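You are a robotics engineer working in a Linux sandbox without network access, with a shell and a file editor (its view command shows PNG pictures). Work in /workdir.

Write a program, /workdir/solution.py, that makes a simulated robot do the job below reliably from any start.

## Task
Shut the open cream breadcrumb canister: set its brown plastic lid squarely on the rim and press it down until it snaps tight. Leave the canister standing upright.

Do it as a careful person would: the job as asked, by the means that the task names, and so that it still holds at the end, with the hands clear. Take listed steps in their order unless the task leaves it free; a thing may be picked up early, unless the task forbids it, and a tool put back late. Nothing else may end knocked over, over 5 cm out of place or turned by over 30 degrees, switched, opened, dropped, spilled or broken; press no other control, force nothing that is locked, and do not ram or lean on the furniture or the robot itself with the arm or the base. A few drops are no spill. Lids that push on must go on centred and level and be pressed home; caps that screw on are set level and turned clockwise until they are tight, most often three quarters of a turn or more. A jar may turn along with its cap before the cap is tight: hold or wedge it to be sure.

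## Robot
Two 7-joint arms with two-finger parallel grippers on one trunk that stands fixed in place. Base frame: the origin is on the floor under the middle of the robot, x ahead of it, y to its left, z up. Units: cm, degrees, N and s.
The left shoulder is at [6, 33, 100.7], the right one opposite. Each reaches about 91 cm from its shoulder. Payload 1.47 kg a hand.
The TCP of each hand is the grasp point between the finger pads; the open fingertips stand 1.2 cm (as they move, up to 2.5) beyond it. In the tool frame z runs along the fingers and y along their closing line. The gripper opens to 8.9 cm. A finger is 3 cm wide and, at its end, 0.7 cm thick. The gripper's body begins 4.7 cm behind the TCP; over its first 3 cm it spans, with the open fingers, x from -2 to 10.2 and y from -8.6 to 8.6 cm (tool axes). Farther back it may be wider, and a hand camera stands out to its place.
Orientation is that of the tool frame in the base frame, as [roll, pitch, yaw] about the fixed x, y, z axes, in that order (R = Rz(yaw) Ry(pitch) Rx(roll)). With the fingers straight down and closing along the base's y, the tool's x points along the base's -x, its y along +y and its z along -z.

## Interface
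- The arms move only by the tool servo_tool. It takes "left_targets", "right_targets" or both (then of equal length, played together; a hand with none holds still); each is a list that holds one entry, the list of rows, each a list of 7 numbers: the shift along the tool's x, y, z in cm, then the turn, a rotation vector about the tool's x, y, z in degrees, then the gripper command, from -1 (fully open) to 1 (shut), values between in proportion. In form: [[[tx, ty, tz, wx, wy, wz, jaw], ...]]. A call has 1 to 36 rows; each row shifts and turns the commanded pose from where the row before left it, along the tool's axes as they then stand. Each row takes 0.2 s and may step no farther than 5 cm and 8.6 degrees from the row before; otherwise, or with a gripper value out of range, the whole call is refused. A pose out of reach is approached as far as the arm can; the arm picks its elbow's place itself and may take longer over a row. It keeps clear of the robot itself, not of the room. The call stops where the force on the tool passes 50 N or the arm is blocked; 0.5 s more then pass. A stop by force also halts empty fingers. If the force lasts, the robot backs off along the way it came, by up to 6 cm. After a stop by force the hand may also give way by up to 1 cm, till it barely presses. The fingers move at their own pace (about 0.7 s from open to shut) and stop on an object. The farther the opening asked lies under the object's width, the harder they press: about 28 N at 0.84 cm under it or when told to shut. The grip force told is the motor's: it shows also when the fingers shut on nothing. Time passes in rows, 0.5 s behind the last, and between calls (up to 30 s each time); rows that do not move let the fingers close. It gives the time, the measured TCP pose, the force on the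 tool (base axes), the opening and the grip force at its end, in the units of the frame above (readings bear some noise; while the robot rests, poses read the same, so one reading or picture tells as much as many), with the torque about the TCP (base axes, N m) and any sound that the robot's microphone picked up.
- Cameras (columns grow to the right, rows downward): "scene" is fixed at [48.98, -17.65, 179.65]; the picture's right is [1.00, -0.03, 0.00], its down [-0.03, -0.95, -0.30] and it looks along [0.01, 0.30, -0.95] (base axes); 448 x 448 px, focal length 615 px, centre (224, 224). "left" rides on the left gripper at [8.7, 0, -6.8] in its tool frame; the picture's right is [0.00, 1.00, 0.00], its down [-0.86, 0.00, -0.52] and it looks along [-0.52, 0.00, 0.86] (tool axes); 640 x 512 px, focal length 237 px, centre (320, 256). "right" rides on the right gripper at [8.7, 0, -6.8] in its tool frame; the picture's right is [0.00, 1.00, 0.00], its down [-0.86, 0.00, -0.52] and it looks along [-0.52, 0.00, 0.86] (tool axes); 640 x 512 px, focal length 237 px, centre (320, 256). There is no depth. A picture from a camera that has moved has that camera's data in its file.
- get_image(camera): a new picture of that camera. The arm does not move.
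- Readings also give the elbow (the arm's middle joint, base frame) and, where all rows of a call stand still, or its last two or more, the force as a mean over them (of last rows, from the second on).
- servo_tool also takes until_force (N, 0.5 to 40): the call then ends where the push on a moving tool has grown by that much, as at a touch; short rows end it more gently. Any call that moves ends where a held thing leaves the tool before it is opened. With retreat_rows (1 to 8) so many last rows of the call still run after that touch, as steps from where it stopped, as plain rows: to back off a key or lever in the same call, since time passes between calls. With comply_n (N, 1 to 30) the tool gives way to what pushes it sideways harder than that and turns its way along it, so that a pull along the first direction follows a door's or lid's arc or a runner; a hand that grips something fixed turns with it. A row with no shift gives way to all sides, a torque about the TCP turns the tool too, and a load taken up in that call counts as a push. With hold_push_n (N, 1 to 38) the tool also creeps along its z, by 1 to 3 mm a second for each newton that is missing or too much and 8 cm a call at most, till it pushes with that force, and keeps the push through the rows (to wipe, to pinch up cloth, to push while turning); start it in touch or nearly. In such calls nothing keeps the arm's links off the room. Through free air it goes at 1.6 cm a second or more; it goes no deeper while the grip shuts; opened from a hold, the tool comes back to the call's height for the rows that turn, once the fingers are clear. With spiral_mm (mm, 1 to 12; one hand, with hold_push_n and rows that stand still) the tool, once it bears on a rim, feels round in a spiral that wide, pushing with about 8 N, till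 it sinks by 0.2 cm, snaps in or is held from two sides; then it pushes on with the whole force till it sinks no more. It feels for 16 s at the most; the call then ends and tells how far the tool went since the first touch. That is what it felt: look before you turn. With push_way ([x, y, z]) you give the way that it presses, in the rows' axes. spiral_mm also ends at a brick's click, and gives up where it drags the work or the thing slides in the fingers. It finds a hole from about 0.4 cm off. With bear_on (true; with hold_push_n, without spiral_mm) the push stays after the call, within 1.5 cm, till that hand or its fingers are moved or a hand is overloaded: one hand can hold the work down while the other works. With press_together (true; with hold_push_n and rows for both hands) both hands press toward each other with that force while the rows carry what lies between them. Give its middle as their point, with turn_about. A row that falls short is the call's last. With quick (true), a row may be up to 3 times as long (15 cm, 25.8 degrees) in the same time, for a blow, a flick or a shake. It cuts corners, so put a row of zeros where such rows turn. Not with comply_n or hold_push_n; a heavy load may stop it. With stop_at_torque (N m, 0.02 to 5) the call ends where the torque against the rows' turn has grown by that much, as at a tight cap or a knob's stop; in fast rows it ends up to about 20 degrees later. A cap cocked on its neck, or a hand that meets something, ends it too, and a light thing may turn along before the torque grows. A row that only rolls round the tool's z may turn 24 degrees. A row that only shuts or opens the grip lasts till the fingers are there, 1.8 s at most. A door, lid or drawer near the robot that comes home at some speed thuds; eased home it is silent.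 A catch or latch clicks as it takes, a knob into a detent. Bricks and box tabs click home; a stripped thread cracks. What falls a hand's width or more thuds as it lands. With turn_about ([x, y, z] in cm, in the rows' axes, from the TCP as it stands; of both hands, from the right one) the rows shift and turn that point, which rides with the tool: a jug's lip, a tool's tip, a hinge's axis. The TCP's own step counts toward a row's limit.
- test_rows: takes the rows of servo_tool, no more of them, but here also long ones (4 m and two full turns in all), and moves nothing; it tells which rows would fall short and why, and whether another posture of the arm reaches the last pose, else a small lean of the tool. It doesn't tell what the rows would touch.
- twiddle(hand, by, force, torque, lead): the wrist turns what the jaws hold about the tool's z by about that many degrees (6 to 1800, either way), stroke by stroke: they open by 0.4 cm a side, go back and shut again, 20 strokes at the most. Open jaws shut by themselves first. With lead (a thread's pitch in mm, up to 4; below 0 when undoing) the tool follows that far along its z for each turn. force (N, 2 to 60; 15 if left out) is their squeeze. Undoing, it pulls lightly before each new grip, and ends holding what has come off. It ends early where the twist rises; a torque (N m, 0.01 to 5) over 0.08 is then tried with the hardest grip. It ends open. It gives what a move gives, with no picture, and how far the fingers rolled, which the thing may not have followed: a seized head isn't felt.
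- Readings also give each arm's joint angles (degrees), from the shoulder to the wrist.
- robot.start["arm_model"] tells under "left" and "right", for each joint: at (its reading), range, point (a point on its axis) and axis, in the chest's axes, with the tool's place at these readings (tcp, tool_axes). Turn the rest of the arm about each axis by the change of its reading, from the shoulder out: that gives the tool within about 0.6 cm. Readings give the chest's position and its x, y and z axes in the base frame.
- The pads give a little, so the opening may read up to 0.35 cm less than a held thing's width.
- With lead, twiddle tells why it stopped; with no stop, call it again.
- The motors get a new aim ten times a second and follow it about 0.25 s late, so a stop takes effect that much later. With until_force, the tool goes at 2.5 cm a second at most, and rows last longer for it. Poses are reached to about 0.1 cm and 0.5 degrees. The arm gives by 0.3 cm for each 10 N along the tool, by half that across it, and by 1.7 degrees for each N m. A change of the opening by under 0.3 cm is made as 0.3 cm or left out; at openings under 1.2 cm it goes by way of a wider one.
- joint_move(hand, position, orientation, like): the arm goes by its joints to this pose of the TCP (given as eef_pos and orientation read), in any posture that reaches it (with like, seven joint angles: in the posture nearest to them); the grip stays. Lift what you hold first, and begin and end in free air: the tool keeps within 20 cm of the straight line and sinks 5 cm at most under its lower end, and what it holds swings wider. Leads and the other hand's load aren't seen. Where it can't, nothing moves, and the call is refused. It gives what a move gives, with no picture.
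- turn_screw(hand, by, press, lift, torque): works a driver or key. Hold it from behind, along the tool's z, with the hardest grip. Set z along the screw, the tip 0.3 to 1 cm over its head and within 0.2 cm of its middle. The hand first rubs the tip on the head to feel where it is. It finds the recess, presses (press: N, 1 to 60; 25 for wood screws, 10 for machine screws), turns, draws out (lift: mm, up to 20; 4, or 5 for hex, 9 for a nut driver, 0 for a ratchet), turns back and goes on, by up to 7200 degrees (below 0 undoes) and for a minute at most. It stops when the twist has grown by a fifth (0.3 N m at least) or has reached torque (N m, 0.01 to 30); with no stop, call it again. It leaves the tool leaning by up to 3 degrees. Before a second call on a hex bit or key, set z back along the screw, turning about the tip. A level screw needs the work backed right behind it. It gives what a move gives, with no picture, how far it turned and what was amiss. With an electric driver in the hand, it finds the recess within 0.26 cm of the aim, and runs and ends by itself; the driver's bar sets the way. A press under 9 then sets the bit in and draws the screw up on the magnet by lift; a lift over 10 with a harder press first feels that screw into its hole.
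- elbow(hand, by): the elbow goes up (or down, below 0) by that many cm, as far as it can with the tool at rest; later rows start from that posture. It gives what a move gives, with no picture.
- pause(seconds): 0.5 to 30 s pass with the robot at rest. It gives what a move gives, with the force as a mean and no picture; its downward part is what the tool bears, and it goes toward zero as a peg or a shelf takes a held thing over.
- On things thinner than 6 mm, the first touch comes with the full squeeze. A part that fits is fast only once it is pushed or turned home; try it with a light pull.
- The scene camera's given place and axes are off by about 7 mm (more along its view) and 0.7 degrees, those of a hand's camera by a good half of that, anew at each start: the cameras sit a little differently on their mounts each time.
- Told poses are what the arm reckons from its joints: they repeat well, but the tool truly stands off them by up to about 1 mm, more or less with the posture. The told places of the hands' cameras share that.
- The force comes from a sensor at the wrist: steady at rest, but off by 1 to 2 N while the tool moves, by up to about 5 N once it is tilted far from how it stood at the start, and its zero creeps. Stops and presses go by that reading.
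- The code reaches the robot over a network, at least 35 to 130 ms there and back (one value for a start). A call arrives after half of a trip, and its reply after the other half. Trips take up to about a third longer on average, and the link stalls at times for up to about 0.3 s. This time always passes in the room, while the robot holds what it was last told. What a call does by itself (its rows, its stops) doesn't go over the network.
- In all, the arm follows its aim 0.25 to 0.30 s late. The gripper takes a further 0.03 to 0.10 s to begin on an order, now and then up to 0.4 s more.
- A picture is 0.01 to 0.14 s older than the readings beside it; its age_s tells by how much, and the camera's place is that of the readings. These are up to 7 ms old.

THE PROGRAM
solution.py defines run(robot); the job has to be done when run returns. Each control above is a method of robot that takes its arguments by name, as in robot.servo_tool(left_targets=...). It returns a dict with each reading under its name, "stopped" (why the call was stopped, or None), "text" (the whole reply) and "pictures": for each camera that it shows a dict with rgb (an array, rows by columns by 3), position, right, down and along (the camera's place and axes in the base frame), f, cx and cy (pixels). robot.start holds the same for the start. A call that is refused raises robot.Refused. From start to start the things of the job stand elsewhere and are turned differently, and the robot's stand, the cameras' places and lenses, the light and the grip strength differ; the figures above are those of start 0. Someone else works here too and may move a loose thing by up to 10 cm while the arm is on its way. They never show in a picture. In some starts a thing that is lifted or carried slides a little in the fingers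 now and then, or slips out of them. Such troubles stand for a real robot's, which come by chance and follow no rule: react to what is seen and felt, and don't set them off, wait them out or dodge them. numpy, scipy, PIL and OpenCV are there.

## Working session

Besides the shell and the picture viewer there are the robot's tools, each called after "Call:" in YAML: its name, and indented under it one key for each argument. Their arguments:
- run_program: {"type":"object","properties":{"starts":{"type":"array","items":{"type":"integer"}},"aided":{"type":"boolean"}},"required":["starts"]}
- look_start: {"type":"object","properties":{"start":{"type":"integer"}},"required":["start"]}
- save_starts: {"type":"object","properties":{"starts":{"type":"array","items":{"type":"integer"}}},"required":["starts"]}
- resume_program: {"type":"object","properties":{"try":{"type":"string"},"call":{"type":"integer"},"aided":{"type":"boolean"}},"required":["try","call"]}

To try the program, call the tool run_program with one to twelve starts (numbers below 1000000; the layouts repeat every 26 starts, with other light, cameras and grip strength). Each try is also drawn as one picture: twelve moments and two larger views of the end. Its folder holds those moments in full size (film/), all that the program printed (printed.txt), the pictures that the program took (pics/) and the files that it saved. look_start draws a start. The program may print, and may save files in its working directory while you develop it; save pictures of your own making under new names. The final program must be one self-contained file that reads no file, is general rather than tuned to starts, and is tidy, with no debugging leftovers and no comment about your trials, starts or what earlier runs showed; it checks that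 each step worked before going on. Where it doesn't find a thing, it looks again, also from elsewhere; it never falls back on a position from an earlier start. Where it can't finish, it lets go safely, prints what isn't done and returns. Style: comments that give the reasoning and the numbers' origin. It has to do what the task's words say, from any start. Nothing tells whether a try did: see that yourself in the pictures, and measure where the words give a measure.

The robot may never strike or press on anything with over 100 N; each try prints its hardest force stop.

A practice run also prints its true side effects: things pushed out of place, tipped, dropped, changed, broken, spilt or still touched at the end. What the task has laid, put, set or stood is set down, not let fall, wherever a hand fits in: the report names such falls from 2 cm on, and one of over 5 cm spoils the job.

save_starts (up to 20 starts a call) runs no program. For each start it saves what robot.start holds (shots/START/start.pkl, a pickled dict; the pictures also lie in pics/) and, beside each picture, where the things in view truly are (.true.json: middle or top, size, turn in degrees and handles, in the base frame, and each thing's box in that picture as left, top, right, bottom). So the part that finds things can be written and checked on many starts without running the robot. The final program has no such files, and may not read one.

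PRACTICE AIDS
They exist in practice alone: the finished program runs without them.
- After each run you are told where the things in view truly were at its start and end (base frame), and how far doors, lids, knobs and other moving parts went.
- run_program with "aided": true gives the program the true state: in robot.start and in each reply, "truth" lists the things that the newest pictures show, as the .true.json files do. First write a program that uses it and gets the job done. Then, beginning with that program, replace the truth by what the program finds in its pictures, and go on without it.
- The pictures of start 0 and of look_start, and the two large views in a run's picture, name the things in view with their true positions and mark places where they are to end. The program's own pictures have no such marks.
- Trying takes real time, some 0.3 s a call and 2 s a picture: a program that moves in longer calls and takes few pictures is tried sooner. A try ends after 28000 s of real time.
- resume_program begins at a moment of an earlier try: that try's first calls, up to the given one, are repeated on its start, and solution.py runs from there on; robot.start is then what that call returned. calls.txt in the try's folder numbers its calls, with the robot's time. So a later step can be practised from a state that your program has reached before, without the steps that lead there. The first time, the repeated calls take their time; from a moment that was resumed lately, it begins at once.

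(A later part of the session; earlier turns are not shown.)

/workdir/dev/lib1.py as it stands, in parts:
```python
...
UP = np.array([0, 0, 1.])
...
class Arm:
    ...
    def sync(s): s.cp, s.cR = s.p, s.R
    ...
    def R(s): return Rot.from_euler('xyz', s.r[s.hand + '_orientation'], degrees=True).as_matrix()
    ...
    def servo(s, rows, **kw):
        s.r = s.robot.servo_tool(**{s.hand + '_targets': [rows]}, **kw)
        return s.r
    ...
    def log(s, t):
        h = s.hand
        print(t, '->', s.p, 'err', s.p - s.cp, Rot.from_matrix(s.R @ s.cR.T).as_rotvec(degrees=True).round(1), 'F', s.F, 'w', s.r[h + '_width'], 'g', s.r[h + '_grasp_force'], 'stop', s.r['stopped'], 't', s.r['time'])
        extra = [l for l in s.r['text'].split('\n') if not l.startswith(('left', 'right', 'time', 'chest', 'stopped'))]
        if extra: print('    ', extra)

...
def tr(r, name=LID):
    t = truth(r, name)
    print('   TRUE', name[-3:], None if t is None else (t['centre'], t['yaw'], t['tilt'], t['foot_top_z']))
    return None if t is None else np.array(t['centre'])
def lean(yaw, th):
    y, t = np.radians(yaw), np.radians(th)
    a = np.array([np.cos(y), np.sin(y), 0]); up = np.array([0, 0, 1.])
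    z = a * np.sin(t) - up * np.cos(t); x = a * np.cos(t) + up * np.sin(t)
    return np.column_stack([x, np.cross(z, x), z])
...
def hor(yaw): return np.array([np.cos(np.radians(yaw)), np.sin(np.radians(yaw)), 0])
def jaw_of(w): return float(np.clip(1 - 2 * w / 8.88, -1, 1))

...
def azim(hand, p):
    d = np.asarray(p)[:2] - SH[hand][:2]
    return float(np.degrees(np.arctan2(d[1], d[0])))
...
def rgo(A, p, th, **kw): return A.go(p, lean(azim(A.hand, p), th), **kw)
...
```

Call:
run_program:
  starts: [0]
  aided: true

```text
start 0: the program ran to its end; ended at 49 s after 38 calls; force stops 0; side effects: none; picture: runs/006_start0/film.png
truly, at the start (base frame, cm): breadcrumb canister middle [67.5, 14.9, 96.0], turned 174.0 degrees; breadcrumb canister lid middle [55.9, -10.6, 90.4], turned -135.0 degrees
truly, at the end (base frame, cm): breadcrumb canister middle [67.5, 14.9, 96.0], turned 174.0 degrees; breadcrumb canister lid middle [67.5, 14.9, 102.0], turned -110.0 degrees; top right drawer unit drawer middle [64.3, -14.7, 78.1], slid to 0.0 (shut 0.0, open 47.5)
truly, parts that move: top right drawer unit drawer slides from 0 (shut) to 475 (open) mm: 0 at the start, 0 to 0 on the way, 0 at the end; second right drawer unit drawer slides from 0 (shut) to 475 (open) mm: 0 at the start, 0 to 0 on the way, 0 at the end; third right drawer unit drawer slides from 0 (shut) to 475 (open) mm: 0 at the start, 0 to 0 on the way, 0 at the end
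 14, -1] t 32.6
go [ 66.83  15.1  104.72] -> [ 66.84  15.04 105.23] err [ 0.01 -0.06  0.  ] [ 0. -0. -0.] F [-0.3 -0.1  0.6] w 0.0 g 21.5 q [25, 5, -9, 118, 2, 12, -2] t 36.9
     ["stopped in row 18 (left hand): the force on the tool changed by as much as was asked; the commanded pose now lies on the row's line, as far along as the tool got"]
   TRUE lid ([67.5, 14.9, 102.0], -110.0, 0, [101.5, 102.4])
   TRUE ter ([67.5, 14.9, 96.0], 174.0, 0, [90.0, 102.0])
go [ 66.83  15.1  105.11] -> [ 66.84  15.04 105.22] err [ 0.01 -0.06  0.11] [-0.  -0.1 -0. ] F [ 0.  -0.1  1.8] w 0.0 g 21.8 q [25, 5, -9, 118, 2, 12, -2] t 38.0
go [ 66.83  15.1  104.99] -> [ 66.83  15.04 105.21] err [ 0.   -0.06  0.22] [-0.1 -0.2 -0. ] F [-0.1 -0.1  3.2] w 0.0 g 22.1 q [25, 5, -9, 118, 2, 12, -2] t 39.0
go [ 66.83  15.1  104.87] -> [ 66.83  15.04 105.2 ] err [ 0.   -0.06  0.33] [-0.1 -0.2 -0. ] F [-0.3  0.   4.1] w 0.0 g 22.1 q [25, 5, -9, 118, 3, 12, -2] t 40.1
go [ 66.83  15.1  104.75] -> [ 66.84  15.04 105.19] err [ 0.01 -0.06  0.44] [-0.1 -0.3 -0. ] F [-0.7  0.   5.2] w 0.0 g 22.3 q [25, 5, -9, 118, 3, 11, -2] t 41.1
go [ 66.83  15.1  104.63] -> [ 66.84  15.04 105.19] err [ 0.01 -0.06  0.56] [-0.1 -0.4 -0. ] F [-0.9  0.   6. ] w 0.0 g 22.1 q [25, 5, -9, 118, 3, 11, -2] t 42.1
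go [ 66.83  15.1  104.51] -> [ 66.85  15.03 105.18] err [ 0.02 -0.07  0.67] [-0.2 -0.5 -0.1] F [-1.4  0.1  6.9] w 0.0 g 21.6 q [25, 5, -9, 119, 3, 11, -2] t 43.2
go [ 66.83  15.1  104.39] -> [ 66.87  15.04 105.18] err [ 0.04 -0.06  0.79] [-0.2 -0.6 -0.1] F [-1.7  0.2  7.9] w 0.0 g 22.1 q [25, 5, -9, 119, 3, 11, -2] t 44.2
go [ 66.83  15.1  104.27] -> [ 66.88  15.03 105.17] err [ 0.05 -0.07  0.9 ] [-0.3 -0.7 -0.1] F [-2.6  0.5  9.7] w 0.0 g 22.1 q [25, 5, -9, 119, 3, 11, -2] t 45.2
go [ 66.83  15.1  104.15] -> [ 66.89  15.04 105.17] err [ 0.06 -0.06  1.02] [-0.3 -0.7 -0.1] F [-2.8 -0.5 10.8] w 0.0 g 22.5 q [25, 5, -9, 119, 3, 10, -2] t 46.2
go [ 66.83  15.1  104.03] -> [ 66.9   15.03 105.16] err [ 0.07 -0.07  1.13] [-0.3 -0.8 -0.1] F [-3.   0.4 11.7] w 0.0 g 22.1 q [25, 5, -9, 119, 3, 10, -2] t 47.3
   TRUE lid ([67.6, 14.8, 102.0], -110.0, 0, [101.5, 102.4])
   TRUE ter ([67.5, 14.9, 96.0], 174.0, 0, [90.0, 102.0])
go [ 66.83  15.1  109.03] -> [ 66.85  15.11 109.12] err [0.02 0.01 0.09] [-0. -0. -0.] F [-0.1  0.2 -0.2] w 0.0 g 22.8 q [25, 3, -9, 114, 1, 18, -1] t 49.0
     ['heard: snap']
   TRUE lid ([67.5, 14.9, 102.0], -110.0, 0, [101.5, 102.4])
   TRUE ter ([67.5, 14.9, 96.0], 174.0, 0, [90.0, 102.0])
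```

```bash
cd /workdir; d=$(ls -d runs/* | tail -1); cut -c1-230 $d/printed.txt
```

```text
go [ 36. -40. 122.] -> [ 36.01 -40.01 121.98] err [ 0.01 -0.01 -0.02] [ 0.1 -0.   0. ] F [0.2 0.3 0. ] w 8.88 g 0.0 q [44, -33, -32, 97, -18, 111, -171] t 2.4
[41.145255255225365, -0.1837771890040898, 0.0, 115.35081977193175, 0.0, 19.83295741707235, 0.0]
jm [ 52.89  -7.97 110.4 ] -> [ 52.89  -7.98 110.36] err [ 0.   -0.01 -0.04] [-0.   0.2  0.1] F [-0.4  0.1  0. ] w 8.88 g 0.0 q [35, 0, 6, 115, 0, 20, 0] t 6.2
go [51.38 -6.65 93.4 ] -> [51.36 -6.65 93.37] err [-0.02  0.   -0.03] [-0.1  0.   0.1] F [-0.2  0.2  0. ] w 8.88 g 0.0 q [41, 11, 0, 132, 0, -9, 0] t 7.8
go [51.38 -6.65 90.4 ] -> [51.37 -6.65 91.94] err [-0.01  0.    0.  ] [0.1 0.1 0. ] F [-0.2  0.   0.5] w 8.88 g 0.0 q [41, 13, 0, 133, 0, -11, 0] t 10.3
     ["stopped in row 10 (left hand): the force on the tool changed by as much as was asked; the commanded pose now lies on the row's line, as far along as the tool got"]
go [51.38 -6.65 92.14] -> [51.35 -6.62 92.11] err [-0.03  0.03 -0.03] [0.  0.1 0.1] F [-0.2 -0.1  0. ] w 8.88 g 0.0 q [41, 13, 0, 133, 0, -10, 0] t 11.1
go [55.07 -9.88 92.14] -> [55.09 -9.93 92.15] err [ 0.02 -0.05  0.01] [0.  0.1 0.1] F [-0.1  0.1 -0.1] w 8.88 g 0.0 q [41, 20, 0, 121, 0, -7, 0] t 13.8
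   TRUE lid ([55.9, -10.6, 90.4], -135.0, 0, [90.0, 90.9])
   rel 1.0508056453929446
grip -0.71 -> [55.07 -9.92 92.18] err [-0.   -0.04  0.04] [-0. -0.  0.] F [-0.5  0.   0.6] w 8.68 g 26.3 q [41, 20, 0, 122, 0, -7, 0] t 14.9
go [ 55.07  -9.88 107.14] -> [ 55.08  -9.9  107.22] err [ 0.01 -0.02  0.08] [0.  0.1 0.1] F [-0.3 -0.1 -0.6] w 8.68 g 26.9 q [40, 7, 1, 112, 0, 16, 0] t 17.2
   TRUE lid ([55.9, -10.6, 105.5], -135.0, 0, [105.1, 106.0])
   rel 1.0780751920205287
go [ 66.46  15.19 107.17] -> [ 66.52  15.14 107.24] err [ 0.06 -0.05  0.07] [-0.1  0.   0. ] F [-0.3 -0.3 -0.3] w 8.68 g 26.3 q [26, 3, -10, 117, 2, 15, -1] t 20.9
   TRUE lid ([67.6, 14.9, 105.5], -110.0, 0, [105.0, 106.0])
go [ 66.46  15.19 104.87] -> [ 66.45  15.18 104.92] err [-0.01 -0.01  0.05] [-0.1  0.  -0.1] F [-0.4 -0.1 -0.2] w 8.68 g 26.9 q [26, 4, -9, 119, 2, 11, -2] t 22.2
   TRUE lid ([67.5, 14.9, 103.2], -110.0, 0, [102.7, 103.7])
go [ 66.46  15.19 102.97] -> [ 66.46  15.16 103.72] err [ 0.   -0.03  0.  ] [-0. -0.  0.] F [-0.5  0.   0.5] w 8.68 g 26.7 q [26, 5, -9, 120, 3, 10, -2] t 26.0
     ["stopped in row 16 (left hand): the force on the tool changed by as much as was asked; the commanded pose now lies on the row's line, as far along as the tool got"]
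   TRUE lid ([67.5, 14.9, 102.0], -110.0, 0, [101.5, 102.4])
   TRUE ter ([67.5, 14.9, 96.0], 174.0, 0, [90.0, 102.0])
grip -1.00 -> [ 66.45  15.16 103.69] err [-0.01 -0.03 -0.03] [-0. -0.  0.] F [-0.3  0.  -0.1] w 8.88 g 0.1 q [26, 5, -9, 120, 3, 10, -2] t 26.9
   TRUE lid ([67.5, 14.9, 102.0], -110.0, 0, [101.5, 102.4])
   TRUE ter ([67.5, 14.9, 96.0], 174.0, 0, [90.0, 102.0])
go [ 63.58  16.04 104.72] -> [ 63.61  16.03 104.66] err [ 0.03 -0.01 -0.06] [-0.1  0.   0. ] F [-0.5  0.  -0.4] w 8.88 g 0.1 q [26, -1, -10, 126, 0, 10, 0] t 29.1
go [ 63.58  16.04 108.72] -> [ 63.6   15.97 108.67] err [ 0.02 -0.07 -0.05] [0.  0.1 0. ] F [-0.3  0.1 -0.2] w 8.88 g 0.0 q [26, -4, -9, 122, -2, 17, 1] t 30.1
   TRUE lid ([67.5, 14.9, 102.0], -110.0, 0, [101.5, 102.4])
   TRUE ter ([67.5, 14.9, 96.0], 174.0, 0, [90.0, 102.0])
grip 1.00 -> [ 63.61  15.96 108.69] err [ 0.03 -0.08 -0.03] [ 0. -0.  0.] F [-0.3  0.   0. ] w 0.0 g 23.1 q [26, -4, -9, 122, -2, 17, 1] t 31.6
go [ 66.83  15.1  106.72] -> [ 66.87  15.07 106.76] err [ 0.04 -0.03  0.04] [ 0. -0. -0.] F [-0.3 -0.1  0.2] w 0.0 g 23.0 q [26, 4, -9, 117, 2, 14, -1] t 32.6
go [ 66.83  15.1  104.72] -> [ 66.84  15.04 105.23] err [ 0.01 -0.06  0.  ] [ 0. -0. -0.] F [-0.3 -0.1  0.6] w 0.0 g 21.5 q [25, 5, -9, 118, 2, 12, -2] t 36.9
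     ["stopped in row 18 (left hand): the force on the tool changed by as much as was asked; the commanded pose now lies on the row's line, as far along as the tool got"]
   TRUE lid ([67.5, 14.9, 102.0], -110.0, 0, [101.5, 102.4])
   TRUE ter ([67.5, 14.9, 96.0], 174.0, 0, [90.0, 102.0])
go [ 66.83  15.1  105.11] -> [ 66.84  15.04 105.22] err [ 0.01 -0.06  0.11] [-0.  -0.1 -0. ] F [ 0.  -0.1  1.8] w 0.0 g 21.8 q [25, 5, -9, 118, 2, 12, -2] t 38.0
go [ 66.83  15.1  104.99] -> [ 66.83  15.04 105.21] err [ 0.   -0.06  0.22] [-0.1 -0.2 -0. ] F [-0.1 -0.1  3.2] w 0.0 g 22.1 q [25, 5, -9, 118, 2, 12, -2] t 39.0
go [ 66.83  15.1  104.87] -> [ 66.83  15.04 105.2 ] err [ 0.   -0.06  0.33] [-0.1 -0.2 -0. ] F [-0.3  0.   4.1] w 0.0 g 22.1 q [25, 5, -9, 118, 3, 12, -2] t 40.1
go [ 66.83  15.1  104.75] -> [ 66.84  15.04 105.19] err [ 0.01 -0.06  0.44] [-0.1 -0.3 -0. ] F [-0.7  0.   5.2] w 0.0 g 22.3 q [25, 5, -9, 118, 3, 11, -2] t 41.1
go [ 66.83  15.1  104.63] -> [ 66.84  15.04 105.19] err [ 0.01 -0.06  0.56] [-0.1 -0.4 -0. ] F [-0.9  0.   6. ] w 0.0 g 22.1 q [25, 5, -9, 118, 3, 11, -2] t 42.1
go [ 66.83  15.1  104.51] -> [ 66.85  15.03 105.18] err [ 0.02 -0.07  0.67] [-0.2 -0.5 -0.1] F [-1.4  0.1  6.9] w 0.0 g 21.6 q [25, 5, -9, 119, 3, 11, -2] t 43.2
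go [ 66.83  15.1  104.39] -> [ 66.87  15.04 105.18] err [ 0.04 -0.06  0.79] [-0.2 -0.6 -0.1] F [-1.7  0.2  7.9] w 0.0 g 22.1 q [25, 5, -9, 119, 3, 11, -2] t 44.2
go [ 66.83  15.1  104.27] -> [ 66.88  15.03 105.17] err [ 0.05 -0.07  0.9 ] [-0.3 -0.7 -0.1] F [-2.6  0.5  9.7] w 0.0 g 22.1 q [25, 5, -9, 119, 3, 11, -2] t 45.2
go [ 66.83  15.1  104.15] -> [ 66.89  15.04 105.17] err [ 0.06 -0.06  1.02] [-0.3 -0.7 -0.1] F [-2.8 -0.5 10.8] w 0.0 g 22.5 q [25, 5, -9, 119, 3, 10, -2] t 46.2
go [ 66.83  15.1  104.03] -> [ 66.9   15.03 105.16] err [ 0.07 -0.07  1.13] [-0.3 -0.8 -0.1] F [-3.   0.4 11.7] w 0.0 g 22.1 q [25, 5, -9, 119, 3, 10, -2] t 47.3
   TRUE lid ([67.6, 14.8, 102.0], -110.0, 0, [101.5, 102.4])
   TRUE ter ([67.5, 14.9, 96.0], 174.0, 0, [90.0, 102.0])
go [ 66.83  15.1  109.03] -> [ 66.85  15.11 109.12] err [0.02 0.01 0.09] [-0. -0. -0.] F [-0.1  0.2 -0.2] w 0.0 g 22.8 q [25, 3, -9, 114, 1, 18, -1] t 49.0
     ['heard: snap']
   TRUE lid ([67.5, 14.9, 102.0], -110.0, 0, [101.5, 102.4])
   TRUE ter ([67.5, 14.9, 96.0], 174.0, 0, [90.0, 102.0])
```

View /workdir/runs/006_start0/film.png

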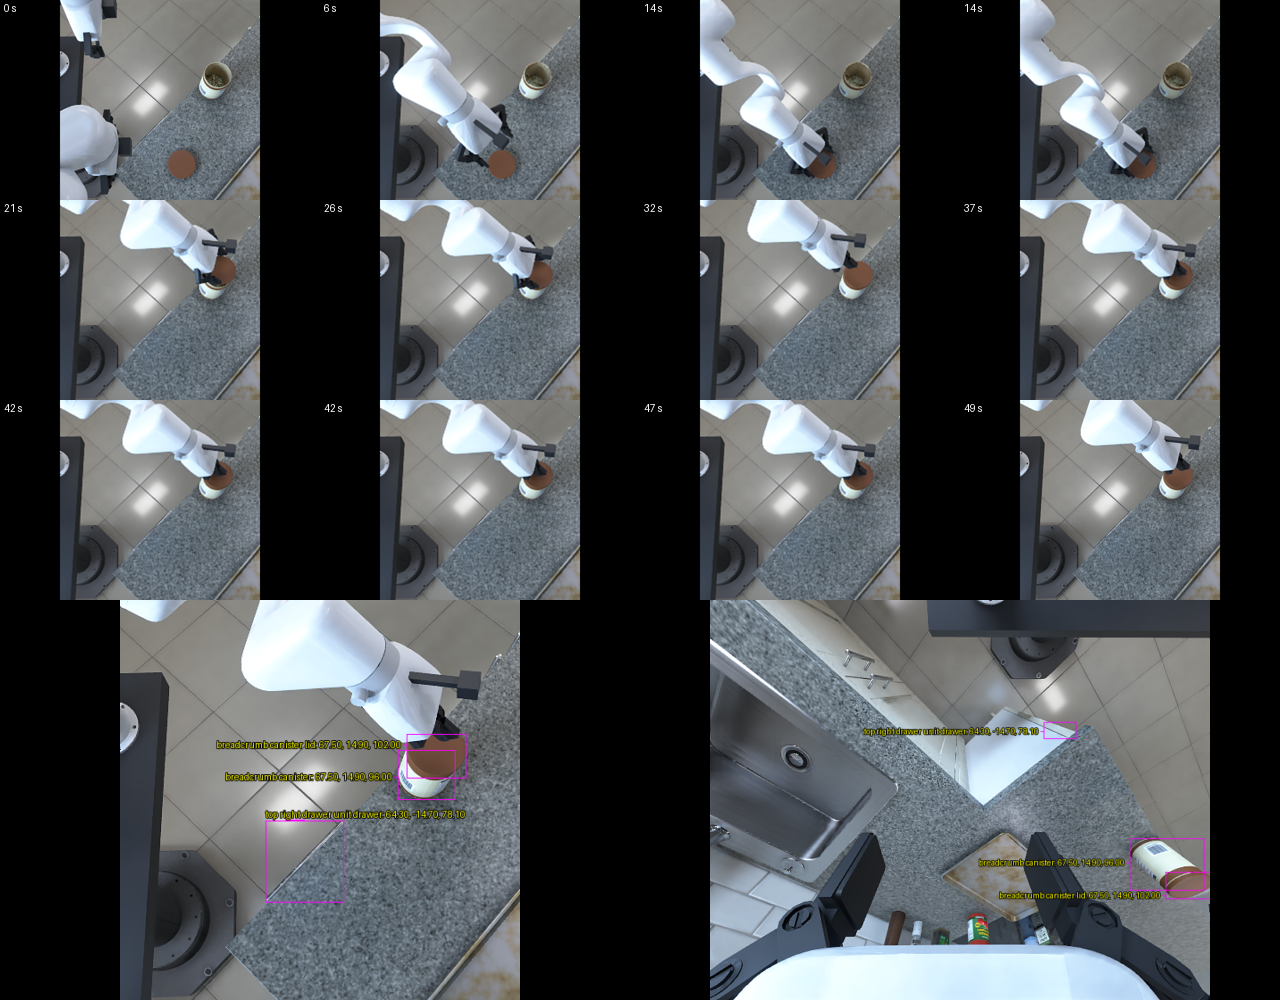

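```bash
cd /workdir; cat runs/006_start0/calls.txt | tr '\n' ';'; cd runs/006_start0/pics;  python3 -c "
import cv2,numpy as np,glob
fs=sorted(glob.glob('*_left.png'))
print(fs)
fs=[fs[i] for i in (2,3,5,7,8,10)]
ims=[cv2.imread(f) for f in fs]
M=np.vstack([np.hstack(ims[:3]),np.hstack(ims[3:])])
cv2.imwrite('/workdir/tmp/m.png',M)
"
```

```text
1 2.4 s servo_tool;2 6.2 s joint_move;3 7.8 s servo_tool;4 10.3 s servo_tool;5 11.1 s servo_tool;6 13.8 s servo_tool;7 13.8 s get_image;8 14.9 s servo_tool;9 17.2 s servo_tool;10 17.4 s get_image;11 20.9 s servo_tool;12 20.9 s get_image;13 22.2 s servo_tool;14 22.3 s get_image;15 26.0 s servo_tool;16 26.1 s get_image;17 26.9 s servo_tool;18 27.0 s get_image;19 29.1 s servo_tool;20 30.1 s servo_tool;21 30.2 s get_image;22 31.6 s servo_tool;23 32.6 s servo_tool;24 36.9 s servo_tool;25 37.0 s get_image;26 38.0 s servo_tool;27 39.0 s servo_tool;28 40.1 s servo_tool;29 41.1 s servo_tool;30 42.1 s servo_tool;31 43.2 s servo_tool;32 44.2 s servo_tool;33 45.2 s servo_tool;34 46.2 s servo_tool;35 47.3 s servo_tool;36 47.3 s get_image;37 49.0 s servo_tool;38 49.1 s get_image;['000_left.png', '009_left.png', '012_left.png', '015_left.png', '017_left.png', '020_left.png', '022_left.png', '025_left.png', '031_left.png', '044_left.png', '046_left.png']
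```

View /workdir/tmp/m.png

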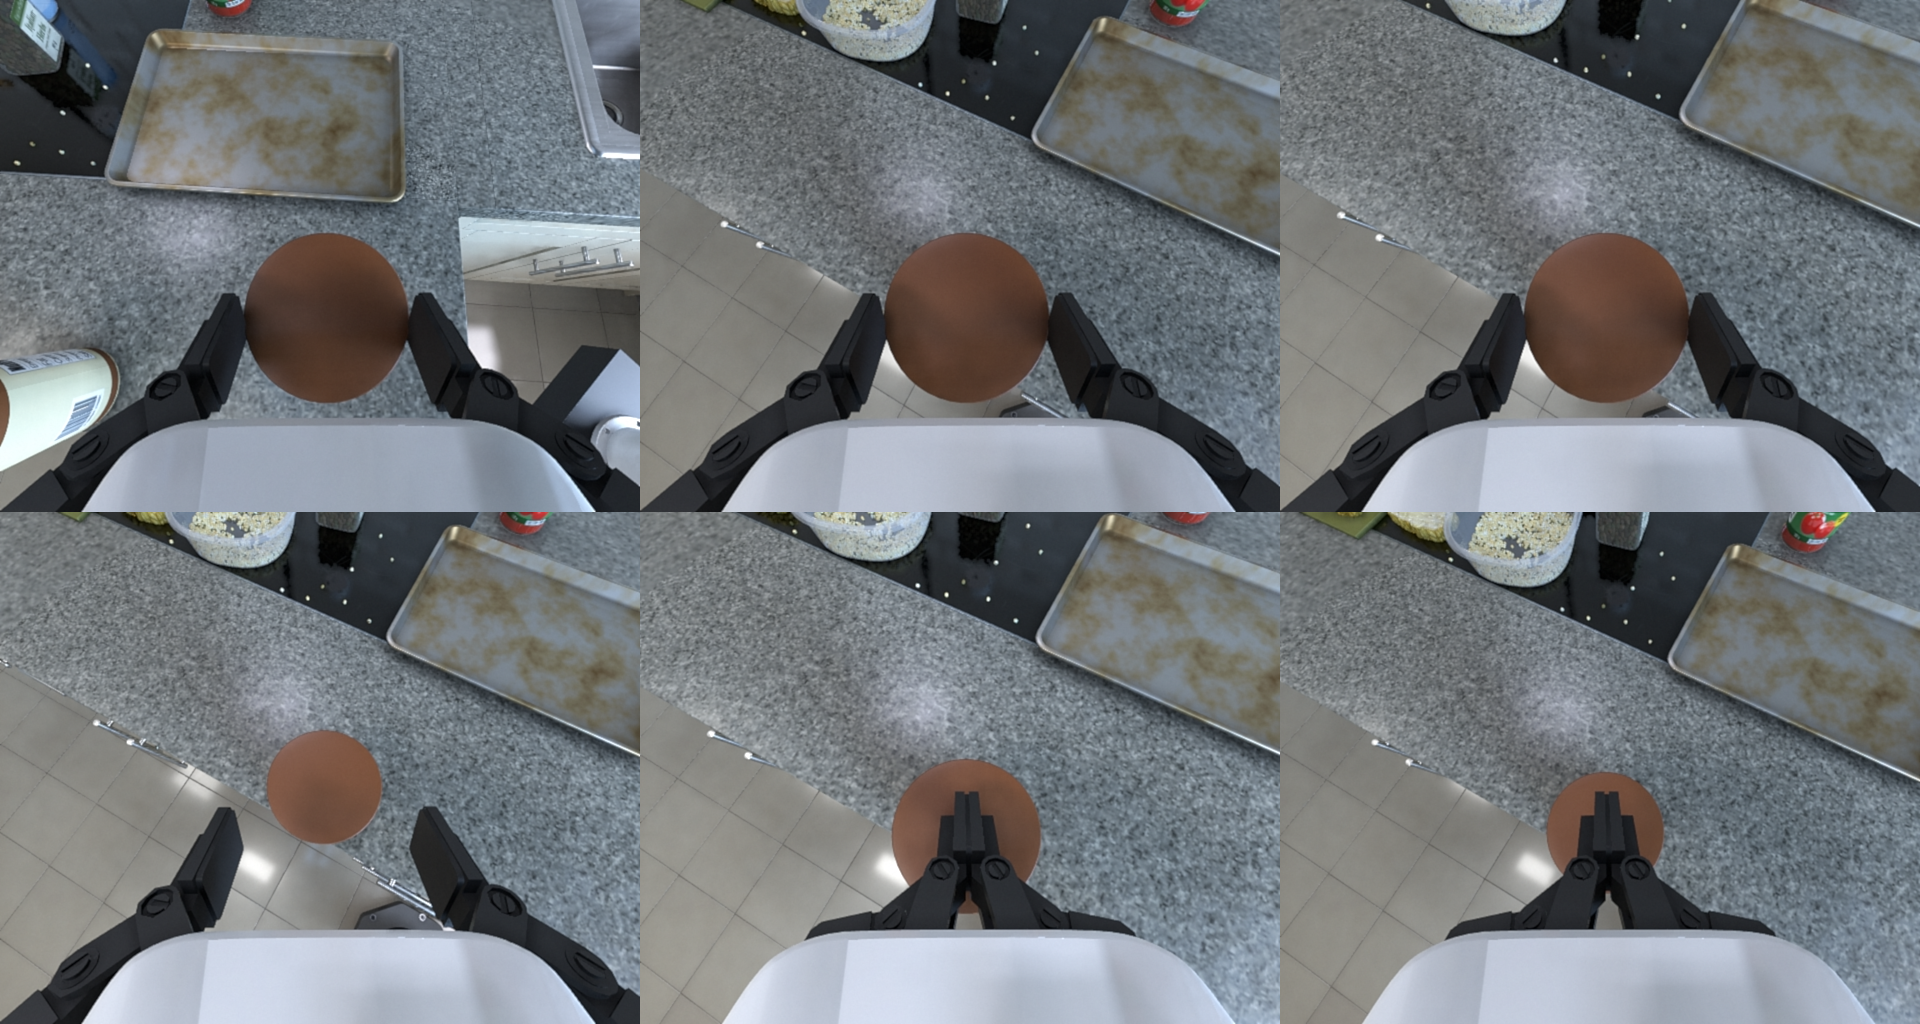

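```bash
cd /workdir; cat > dev/e6.py <<'EOF'
def run(robot):
    A = Arm(robot, 'left'); th = 45; A.jaw = 1
    A.log('start')
    way = [float(v) for v in A.R.T @ -UP]
    for f in (8, 11, 14, 18, 25, 32):
        A.servo([[0, 0, 0, 0, 0, 0, 1]] * 6, hold_push_n=f, push_way=way)
        A.log('push %d' % f)
        print(A.r.keys())
        A.r = robot.pause(seconds=0.5); A.log('pause')
        r = robot.get_image(camera='left'); tr(r); tr(r, CAN)
    A.sync()
    rgo(A, A.cp + 2 * UP, th, step=0.5)
    rgo(A, A.cp - 3 * UP, th, step=0.1, until_force=2)
    rgo(A, A.cp + 5 * UP, th, step=1)
    r = robot.get_image(camera='left'); tr(r); tr(r, CAN)
EOF
cat dev/lib1.py dev/e6.py > solution.py
```

```text
(no output)
```

Call:
resume_program:
  try: "006_start0"
  call: 24
  aided: true

```text
start 0: the program ran to its end; ended at 59 s after 22 calls; force stops 0; side effects: none; picture: runs/007_start0/film.png
truly, at the start (base frame, cm): breadcrumb canister middle [67.5, 14.9, 96.0], turned 174.0 degrees; breadcrumb canister lid middle [55.9, -10.6, 90.4], turned -135.0 degrees
truly, at the end (base frame, cm): breadcrumb canister middle [67.7, 14.8, 96.0], turned 174.0 degrees; breadcrumb canister lid middle [67.7, 14.8, 101.9], turned -110.0 degrees; top right drawer unit drawer middle [64.3, -14.7, 78.1], slid to 0.0 (shut 0.0, open 47.5)
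truly, parts that move: top right drawer unit drawer slides from 0 (shut) to 475 (open) mm: 0 at the start, 0 to 0 on the way, 0 at the end; second right drawer unit drawer slides from 0 (shut) to 475 (open) mm: 0 at the start, 0 to 0 on the way, 0 at the end; third right drawer unit drawer slides from 0 (shut) to 475 (open) mm: 0 at the start, 0 to 0 on the way, 0 at the end
 0.08 -0.01 -0.25] [-0.8 -2.1 -0. ] F [-6.2  0.4 25.2] w 0.0 g 22.0 q [25, 5, -8, 120, 4, 8, -3] t 50.9
dict_keys(['stopped', 'text', 'time', 'left_eef_pos', 'left_orientation', 'left_wrist_force', 'left_mean force', 'left_wrist_torque', 'left_width', 'left_grasp_force', 'left_joint angles', 'left_elbow', 'right_eef_pos', 'right_orientation', 'right_wrist_force', 'right_mean force', 'right_wrist_torque', 'right_width', 'right_grasp_force', 'right_joint angles', 'right_elbow', "left joints allow a turn about the tool's z of", 'chest position', 'chest axes', 'truth', 'pictures'])
pause -> [ 66.97  15.05 105.  ] err [ 0.1  -0.01 -0.25] [-0.8 -2.1 -0. ] F [-6.2  0.7 25.2] w 0.0 g 22.3 q [25, 5, -8, 120, 4, 8, -3] t 52.0
   TRUE lid ([67.7, 14.8, 101.9], -110.0, 0, [101.4, 102.3])
   TRUE ter ([67.7, 14.8, 96.0], 174.0, 0, [90.0, 102.0])
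push 32 -> [ 66.98  15.02 104.99] err [ 0.11 -0.04 -0.26] [-0.9 -2.7  0.1] F [-7.2  1.6 31.9] w 0.0 g 21.5 q [25, 5, -8, 120, 4, 7, -3] t 53.9
dict_keys(['stopped', 'text', 'time', 'left_eef_pos', 'left_orientation', 'left_wrist_force', 'left_mean force', 'left_wrist_torque', 'left_width', 'left_grasp_force', 'left_joint angles', 'left_elbow', 'right_eef_pos', 'right_orientation', 'right_wrist_force', 'right_mean force', 'right_wrist_torque', 'right_width', 'right_grasp_force', 'right_joint angles', 'right_elbow', "left joints allow a turn about the tool's z of", 'chest position', 'chest axes', 'truth', 'pictures'])
pause -> [ 67.01  15.02 104.99] err [ 0.14 -0.04 -0.26] [-0.9 -2.7  0.1] F [-6.4  1.4 31.8] w 0.0 g 21.7 q [25, 5, -8, 120, 4, 7, -3] t 55.0
   TRUE lid ([67.8, 14.8, 101.9], -110.0, 0, [101.4, 102.3])
   TRUE ter ([67.8, 14.8, 96.0], 174.0, 0, [90.0, 102.0])
go [ 67.01  15.02 106.99] -> [ 67.18  15.01 105.09] err [ 0.17 -0.01 -1.9 ] [0.4 1.2 0. ] F [ 1.3 -1.5 11.9] w 0.0 g 22.2 q [25, 6, -9, 116, 3, 14, -2] t 56.5
go [ 67.01  15.02 103.99] -> [ 67.14  15.01 105.14] err [ 0.13 -0.01  0.  ] [ 0.6  2.1 -0. ] F [-1.3 -0.4  2. ] w 0.0 g 22.1 q [25, 6, -9, 116, 3, 16, -2] t 57.7
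     ["stopped in row 3 (left hand): the force on the tool changed by as much as was asked; the commanded pose now lies on the row's line, as far along as the tool got"]
go [ 67.01  15.02 110.14] -> [ 67.25  14.92 110.12] err [ 0.24 -0.1  -0.02] [ 1.1  2.6 -0. ] F [-0.4 -0.2  0. ] w 0.0 g 23.8 q [25, 4, -9, 109, 1, 25, 0] t 59.3
   TRUE lid ([67.7, 14.8, 101.9], -110.0, 0, [101.4, 102.3])
   TRUE ter ([67.7, 14.8, 96.0], 174.0, 0, [90.0, 102.0])
```

```bash
cd /workdir; d=$(ls -d runs/* | tail -1); cut -c1-530 $d/printed.txt | awk '!s[$0]++'
```

```text
start -> [ 66.87  15.06 105.25] err [0. 0. 0.] [0. 0. 0.] F [-0.3 -0.1  0.6] w 0.0 g 22.2 q [25, 5, -9, 118, 2, 12, -2] t 36.9
     ["stopped in row 18 (left hand): the force on the tool changed by as much as was asked; the commanded pose now lies on the row's line, as far along as the tool got"]
push 8 -> [ 66.9   15.05 105.2 ] err [ 0.03 -0.01 -0.05] [-0.2 -0.6 -0.1] F [-2.6  0.4  8.1] w 0.0 g 21.8 q [25, 5, -9, 119, 3, 11, -2] t 38.7
dict_keys(['stopped', 'text', 'time', 'left_eef_pos', 'left_orientation', 'left_wrist_force', 'left_mean force', 'left_wrist_torque', 'left_width', 'left_grasp_force', 'left_joint angles', 'left_elbow', 'right_eef_pos', 'right_orientation', 'right_wrist_force', 'right_mean force', 'right_wrist_torque', 'right_width', 'right_grasp_force', 'right_joint angles', 'right_elbow', "left joints allow a turn about the tool's z of", 'chest position', 'chest axes', 'truth', 'pictures'])
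pause -> [ 66.9   15.05 105.2 ] err [ 0.03 -0.01 -0.05] [-0.2 -0.6 -0.1] F [-2.4  0.3  8.1] w 0.0 g 21.7 q [25, 5, -9, 119, 3, 11, -2] t 39.8
   TRUE lid ([67.6, 14.9, 102.0], -110.0, 0, [101.5, 102.4])
   TRUE ter ([67.5, 14.9, 96.0], 174.0, 0, [90.0, 102.0])
push 11 -> [ 66.89  15.02 105.16] err [ 0.02 -0.04 -0.09] [-0.3 -0.8 -0.1] F [-1.9  0.4 10.7] w 0.0 g 21.8 q [25, 5, -9, 119, 3, 10, -2] t 41.7
pause -> [ 66.9   15.02 105.16] err [ 0.03 -0.04 -0.09] [-0.3 -0.9 -0.1] F [-1.6  0.2 10.6] w 0.0 g 21.9 q [25, 5, -9, 119, 3, 10, -2] t 42.8
   TRUE lid ([67.6, 14.8, 102.0], -110.0, 0, [101.5, 102.4])
push 14 -> [ 66.91  15.04 105.14] err [ 0.04 -0.02 -0.11] [-0.5 -1.1 -0.1] F [-2.5 -0.3 13.4] w 0.0 g 21.8 q [25, 5, -9, 119, 3, 10, -3] t 44.8
pause -> [ 66.92  15.04 105.14] err [ 0.05 -0.02 -0.11] [-0.4 -1.1 -0.1] F [-2.3 -0.3 13.4] w 0.0 g 21.7 q [25, 5, -9, 119, 3, 10, -3] t 45.8
push 18 -> [ 66.96  15.03 105.04] err [ 0.09 -0.03 -0.21] [-0.5 -1.4  0. ] F [-5.4  1.  17.7] w 0.0 g 22.1 q [25, 5, -9, 119, 3, 9, -2] t 47.8
     ['heard: snap']
dict_keys(['stopped', 'text', 'time', 'left_eef_pos', 'left_orientation', 'left_wrist_force', 'left_mean force', 'left_wrist_torque', 'left_width', 'left_grasp_force', 'left_joint angles', 'left_elbow', 'right_eef_pos', 'right_orientation', 'right_wrist_force', 'right_mean force', 'right_wrist_torque', 'right_width', 'right_grasp_force', 'right_joint angles', 'right_elbow', "left joints allow a turn about the tool's z of", 'chest position', 'chest axes', 'heard', 'truth', 'pictures'])
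pause -> [ 66.96  15.03 105.04] err [ 0.09 -0.03 -0.21] [-0.5 -1.4  0. ] F [-5.4  1.  17.7] w 0.0 g 21.4 q [25, 5, -9, 119, 3, 9, -2] t 48.9
   TRUE lid ([67.6, 14.8, 101.9], -110.0, 0, [101.4, 102.4])
   TRUE ter ([67.6, 14.8, 96.0], 174.0, 0, [90.0, 102.0])
push 25 -> [ 66.95  15.05 105.  ] err [ 0.08 -0.01 -0.25] [-0.8 -2.1 -0. ] F [-6.2  0.4 25.2] w 0.0 g 22.0 q [25, 5, -8, 120, 4, 8, -3] t 50.9
pause -> [ 66.97  15.05 105.  ] err [ 0.1  -0.01 -0.25] [-0.8 -2.1 -0. ] F [-6.2  0.7 25.2] w 0.0 g 22.3 q [25, 5, -8, 120, 4, 8, -3] t 52.0
   TRUE lid ([67.7, 14.8, 101.9], -110.0, 0, [101.4, 102.3])
   TRUE ter ([67.7, 14.8, 96.0], 174.0, 0, [90.0, 102.0])
push 32 -> [ 66.98  15.02 104.99] err [ 0.11 -0.04 -0.26] [-0.9 -2.7  0.1] F [-7.2  1.6 31.9] w 0.0 g 21.5 q [25, 5, -8, 120, 4, 7, -3] t 53.9
pause -> [ 67.01  15.02 104.99] err [ 0.14 -0.04 -0.26] [-0.9 -2.7  0.1] F [-6.4  1.4 31.8] w 0.0 g 21.7 q [25, 5, -8, 120, 4, 7, -3] t 55.0
   TRUE lid ([67.8, 14.8, 101.9], -110.0, 0, [101.4, 102.3])
   TRUE ter ([67.8, 14.8, 96.0], 174.0, 0, [90.0, 102.0])
go [ 67.01  15.02 106.99] -> [ 67.18  15.01 105.09] err [ 0.17 -0.01 -1.9 ] [0.4 1.2 0. ] F [ 1.3 -1.5 11.9] w 0.0 g 22.2 q [25, 6, -9, 116, 3, 14, -2] t 56.5
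go [ 67.01  15.02 103.99] -> [ 67.14  15.01 105.14] err [ 0.13 -0.01  0.  ] [ 0.6  2.1 -0. ] F [-1.3 -0.4  2. ] w 0.0 g 22.1 q [25, 6, -9, 116, 3, 16, -2] t 57.7
     ["stopped in row 3 (left hand): the force on the tool changed by as much as was asked; the commanded pose now lies on the row's line, as far along as the tool got"]
go [ 67.01  15.02 110.14] -> [ 67.25  14.92 110.12] err [ 0.24 -0.1  -0.02] [ 1.1  2.6 -0. ] F [-0.4 -0.2  0. ] w 0.0 g 23.8 q [25, 4, -9, 109, 1, 25, 0] t 59.3
```

```bash
cd /workdir; cat > dev/e7.py <<'EOF'
def run(robot):
    A = Arm(robot, 'left'); th = 45; A.jaw = jaw_of(7.6)
    A.cp = np.array([66.46, 15.19, 104.87]); A.cR = lean(azim('left', A.cp), th)
    A.log('start')
    c0 = A.cp.copy()
    a = hor(azim('left', A.cp)); b = np.cross(UP, a)
    for u, v in [(0, 0), (.1, 0), (-.1, 0), (0, .1), (0, -.1), (.2, 0), (-.2, 0), (0, .2), (0, -.2), (.3, 0), (-.3, 0), (0, .3), (0, -.3), (.5, 0), (-.5, 0), (0, .5), (0, -.5)]:
        print('=====', u, v)
        p = c0 + u * a + v * b
        rgo(A, p, th, step=0.5)
        rgo(A, p - 1.8 * UP, th, step=0.1, until_force=2)
        r = robot.get_image(camera='scene'); tr(r); tr(r, CAN)
        rgo(A, p, th, step=0.5)
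EOF
cat dev/lib1.py dev/e7.py > solution.py
```

```text
(no output)
```

Call:
resume_program:
  try: "006_start0"
  call: 13
  aided: true

```text
start 0: the program ran to its end; ended at 108 s after 68 calls; force stops 0; side effects: none; picture: runs/008_start0/film.png
truly, at the start (base frame, cm): breadcrumb canister middle [67.5, 14.9, 96.0], turned 174.0 degrees; breadcrumb canister lid middle [55.9, -10.6, 90.4], turned -135.0 degrees
truly, at the end (base frame, cm): breadcrumb canister middle [67.5, 14.7, 96.0], turned 175.0 degrees; breadcrumb canister lid middle [67.8, 13.9, 102.3], turned -106.0 degrees; top right drawer unit drawer middle [64.3, -14.7, 78.1], slid to 0.0 (shut 0.0, open 47.5); baking tray middle [82.4, -23.0, 90.9], turned -135.0 degrees
truly, parts that move: top right drawer unit drawer slides from 0 (shut) to 475 (open) mm: 0 at the start, 0 to 0 on the way, 0 at the end; second right drawer unit drawer slides from 0 (shut) to 475 (open) mm: 0 at the start, 0 to 0 on the way, 0 at the end; third right drawer unit drawer slides from 0 (shut) to 475 (open) mm: 0 at the start, 0 to 0 on the way, 0 at the end
8, 118, 2, 11, -2] t 93.7
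===== -0.5 0
go [ 65.98  15.33 104.87] -> [ 66.05  15.29 104.83] err [ 0.07 -0.04 -0.04] [-0.1 -0.2 -0.1] F [-0.4 -0.1 -0.2] w 8.64 g 25.9 q [24, 4, -8, 121, 2, 11, -1] t 94.8
go [ 65.98  15.33 103.07] -> [ 66.04  15.26 104.18] err [ 0.06 -0.07  0.  ] [-0.2 -0.3 -0.1] F [-0.2 -0.2  1.1] w 8.64 g 26.3 q [24, 4, -8, 121, 2, 10, -2] t 97.3
     ["stopped in row 10 (left hand): the force on the tool changed by as much as was asked; the commanded pose now lies on the row's line, as far along as the tool got"]
   TRUE lid ([67.1, 15.0, 102.4], -110.0, 0, [102.0, 102.9])
   TRUE ter ([67.5, 14.7, 96.0], 174.0, 0, [90.0, 102.0])
go [ 65.98  15.33 104.87] -> [ 66.01  15.29 104.84] err [ 0.03 -0.04 -0.03] [-0.1 -0.2 -0.1] F [-0.5 -0.1 -0.1] w 8.64 g 26.5 q [24, 4, -8, 121, 2, 11, -1] t 98.5
===== 0 0.5
go [ 66.6   15.67 104.87] -> [ 66.65  15.61 104.84] err [ 0.05 -0.06 -0.03] [-0.1 -0.2  0.1] F [-0.3 -0.2 -0.2] w 8.64 g 26.4 q [24, 4, -8, 120, 2, 11, -1] t 99.7
go [ 66.6   15.67 103.07] -> [ 66.63  15.6  104.19] err [ 0.03 -0.07  0.  ] [-0.2 -0.3 -0. ] F [ 0.  -0.1  0.8] w 8.64 g 26.3 q [24, 5, -8, 120, 2, 10, -2] t 102.3
     ["stopped in row 10 (left hand): the force on the tool changed by as much as was asked; the commanded pose now lies on the row's line, as far along as the tool got"]
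   TRUE lid ([67.7, 15.3, 102.4], -110.0, 0, [102.0, 102.9])
   TRUE ter ([67.5, 14.7, 96.0], 174.0, 0, [90.0, 102.0])
go [ 66.6   15.67 104.87] -> [ 66.6   15.7  104.88] err [-0.    0.03  0.01] [-0.1 -0.3  0.1] F [-0.2 -0.2 -0.1] w 8.64 g 25.9 q [24, 4, -8, 120, 2, 11, -2] t 103.4
===== 0 -0.5
go [ 66.32  14.71 104.87] -> [ 66.38  14.7  104.85] err [ 0.06 -0.01 -0.02] [-0.1 -0.2  0.2] F [-0.1  0.   0.1] w 8.64 g 26.4 q [24, 4, -8, 120, 1, 11, -1] t 104.4
go [ 66.32  14.71 103.07] -> [ 66.35  14.67 104.44] err [ 0.03 -0.04  0.  ] [-0.1 -0.2  0.3] F [ 0.  -0.2  1.2] w 8.4 g 21.6 q [24, 5, -7, 120, 1, 10, -1] t 106.6
     ["stopped in row 8 (left hand): the force on the tool changed by as much as was asked; the commanded pose now lies on the row's line, as far along as the tool got"]
   TRUE lid ([67.7, 14.3, 102.3], -107.0, 5, [101.3, 103.3])
   TRUE ter ([67.5, 14.7, 96.0], 174.0, 0, [90.0, 102.0])
go [ 66.32  14.71 104.87] -> [ 66.31  14.68 104.81] err [0. 0. 0.] [0. 0. 0.] F [-0.2 -0.1  0.1] w 7.64 g 0.0 q [24, 4, -8, 120, 1, 11, -1] t 107.7
     ['stopped in row 1 (left hand): the held thing left the tool; the commanded pose is now the measured one']
```

```bash
cd /workdir; d=$(ls -d runs/* | tail -1); grep -v -E "stopped in row|104.87\] ->" $d/printed.txt | cut -c1-150
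```

```text
start -> [ 66.45  15.19 104.95] err [-0.01  0.    0.08] [-0.1  0.  -0.1] F [-0.4 -0.1 -0.2] w 8.68 g 26.7 q [26, 4, -9, 119, 2, 11, -2] t 22.2
===== 0 0
go [ 66.46  15.19 103.07] -> [ 66.43  15.15 103.72] err [-0.03 -0.04  0.  ] [-0. -0.  0.] F [-0.2  0.   0.6] w 8.68 g 26.2 q [26, 5, -9, 120, 3, 10, -
   TRUE lid ([67.5, 14.9, 102.0], -110.0, 0, [101.5, 102.4])
   TRUE ter ([67.5, 14.9, 96.0], 174.0, 0, [90.0, 102.0])
===== 0.1 0
go [ 66.56  15.16 103.07] -> [ 66.57  15.13 104.2 ] err [ 0.01 -0.03  0.  ] [-0.   0.1 -0.1] F [0.1 0.1 0.4] w 8.68 g 26.9 q [26, 5, -9, 120, 3, 10, -
   TRUE lid ([67.6, 14.8, 102.4], -110.0, 0, [102.0, 102.9])
   TRUE ter ([67.5, 14.9, 96.0], 174.0, 0, [90.0, 102.0])
===== -0.1 0
go [ 66.36  15.22 103.07] -> [ 66.39  15.18 103.72] err [ 0.03 -0.04  0.  ] [ 0. -0.  0.] F [-0.3 -0.2  0.8] w 8.68 g 26.4 q [26, 5, -9, 121, 3, 9, -2
   TRUE lid ([67.5, 14.9, 102.0], -110.0, 0, [101.5, 102.4])
   TRUE ter ([67.5, 14.9, 96.0], 174.0, 0, [90.0, 102.0])
===== 0 0.1
go [ 66.49  15.29 103.07] -> [ 66.49  15.26 104.18] err [ 0.   -0.03  0.  ] [-0.1  0.  -0. ] F [-0.3  0.1  0.8] w 8.68 g 26.1 q [25, 5, -9, 120, 3, 10
   TRUE lid ([67.5, 15.0, 102.4], -110.0, 0, [102.0, 102.9])
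   TRUE ter ([67.5, 14.9, 96.0], 174.0, 0, [90.0, 102.0])
===== 0 -0.1
go [ 66.43  15.09 103.07] -> [ 66.43  15.07 103.73] err [-0.   -0.02  0.  ] [ 0.  -0.   0.1] F [-0.4  0.   0.9] w 8.68 g 26.7 q [25, 5, -9, 120, 3, 9,
   TRUE lid ([67.5, 14.8, 102.0], -110.0, 0, [101.5, 102.4])
   TRUE ter ([67.5, 14.8, 96.0], 174.0, 0, [90.0, 102.0])
===== 0.2 0
go [ 66.65  15.13 103.07] -> [ 66.7   15.17 104.17] err [0.05 0.04 0.  ] [-0.   0.1  0. ] F [-0.4 -0.1  0.9] w 8.64 g 26.3 q [25, 5, -9, 120, 3, 10, -
   TRUE lid ([67.7, 14.9, 102.4], -110.0, 0, [102.0, 102.9])
   TRUE ter ([67.5, 14.8, 96.0], 174.0, 0, [90.0, 102.0])
===== -0.2 0
go [ 66.27  15.25 103.07] -> [ 66.31  15.18 103.74] err [ 0.04 -0.07  0.  ] [-0.1 -0.2  0. ] F [ 0.  -0.4  0.7] w 8.64 g 26.4 q [25, 5, -8, 121, 3, 9,
   TRUE lid ([67.4, 14.9, 102.0], -110.0, 0, [101.5, 102.5])
   TRUE ter ([67.4, 14.9, 96.0], 174.0, 0, [90.0, 102.0])
===== 0 0.2
go [ 66.52  15.38 103.07] -> [ 66.51  15.37 104.17] err [-0.01 -0.01  0.  ] [-0.1 -0.2 -0.2] F [-0.2 -0.4  0.5] w 8.64 g 26.2 q [25, 5, -8, 120, 3, 10
   TRUE lid ([67.6, 15.1, 102.5], -110.0, 0, [102.0, 102.9])
   TRUE ter ([67.4, 14.9, 96.0], 174.0, 0, [90.0, 102.0])
===== 0 -0.2
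go [ 66.4   15.   103.07] -> [ 66.41  15.02 103.75] err [0.01 0.02 0.  ] [-0.1 -0.2  0.2] F [-0.4 -0.2  0.6] w 8.64 g 26.4 q [25, 5, -8, 121, 2, 9, -2
   TRUE lid ([67.5, 14.8, 102.0], -110.0, 0, [101.5, 102.4])
   TRUE ter ([67.5, 14.8, 96.0], 174.0, 0, [90.0, 102.0])
===== 0.3 0
go [ 66.75  15.11 103.07] -> [ 66.8   15.07 104.19] err [ 0.05 -0.04  0.  ] [-0.1 -0.2  0. ] F [-0.3 -0.3  0.5] w 8.64 g 25.9 q [25, 5, -8, 119, 3, 10
   TRUE lid ([67.8, 14.8, 102.4], -110.0, 0, [102.0, 102.9])
   TRUE ter ([67.5, 14.8, 96.0], 174.0, 0, [90.0, 102.0])
===== -0.3 0
go [ 66.17  15.27 103.07] -> [ 66.19  15.26 104.17] err [ 0.02 -0.01  0.  ] [-0.2 -0.3  0. ] F [-0.2 -0.2  1.3] w 8.64 g 26.5 q [25, 4, -8, 121, 2, 10
   TRUE lid ([67.3, 15.0, 102.4], -110.0, 0, [102.0, 102.9])
   TRUE ter ([67.5, 14.8, 96.0], 174.0, 0, [90.0, 102.0])
===== 0 0.3
go [ 66.54  15.48 103.07] -> [ 66.56  15.48 104.17] err [0.02 0.   0.  ] [-0.1 -0.2 -0.2] F [-0.2 -0.1  0.7] w 8.64 g 26.5 q [24, 5, -8, 120, 4, 10, -
   TRUE lid ([67.6, 15.2, 102.4], -110.0, 0, [102.0, 102.9])
   TRUE ter ([67.4, 14.8, 96.0], 174.0, 0, [90.0, 102.0])
===== 0 -0.3
go [ 66.38  14.9  103.07] -> [ 66.4   14.92 103.73] err [0.02 0.02 0.  ] [-0.1 -0.2  0.3] F [-0.3 -0.3  0.8] w 8.64 g 26.3 q [25, 5, -8, 121, 2, 9, -1
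   TRUE lid ([67.5, 14.6, 102.0], -110.0, 0, [101.5, 102.4])
   TRUE ter ([67.5, 14.7, 96.0], 174.0, 0, [90.0, 102.0])
===== 0.5 0
go [ 66.94  15.05 103.07] -> [ 66.97  14.96 104.19] err [ 0.03 -0.09  0.  ] [-0.1 -0.2 -0.1] F [-0.5 -0.2  0.9] w 8.64 g 26.0 q [24, 6, -8, 119, 3, 10
   TRUE lid ([68.0, 14.7, 102.4], -110.0, 0, [102.0, 102.9])
   TRUE ter ([67.5, 14.7, 96.0], 174.0, 0, [90.0, 102.0])
===== -0.5 0
go [ 65.98  15.33 103.07] -> [ 66.04  15.26 104.18] err [ 0.06 -0.07  0.  ] [-0.2 -0.3 -0.1] F [-0.2 -0.2  1.1] w 8.64 g 26.3 q [24, 4, -8, 121, 2, 10
   TRUE lid ([67.1, 15.0, 102.4], -110.0, 0, [102.0, 102.9])
   TRUE ter ([67.5, 14.7, 96.0], 174.0, 0, [90.0, 102.0])
===== 0 0.5
go [ 66.6   15.67 103.07] -> [ 66.63  15.6  104.19] err [ 0.03 -0.07  0.  ] [-0.2 -0.3 -0. ] F [ 0.  -0.1  0.8] w 8.64 g 26.3 q [24, 5, -8, 120, 2, 10
   TRUE lid ([67.7, 15.3, 102.4], -110.0, 0, [102.0, 102.9])
   TRUE ter ([67.5, 14.7, 96.0], 174.0, 0, [90.0, 102.0])
===== 0 -0.5
go [ 66.32  14.71 103.07] -> [ 66.35  14.67 104.44] err [ 0.03 -0.04  0.  ] [-0.1 -0.2  0.3] F [ 0.  -0.2  1.2] w 8.4 g 21.6 q [24, 5, -7, 120, 1, 10,
   TRUE lid ([67.7, 14.3, 102.3], -107.0, 5, [101.3, 103.3])
   TRUE ter ([67.5, 14.7, 96.0], 174.0, 0, [90.0, 102.0])
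```

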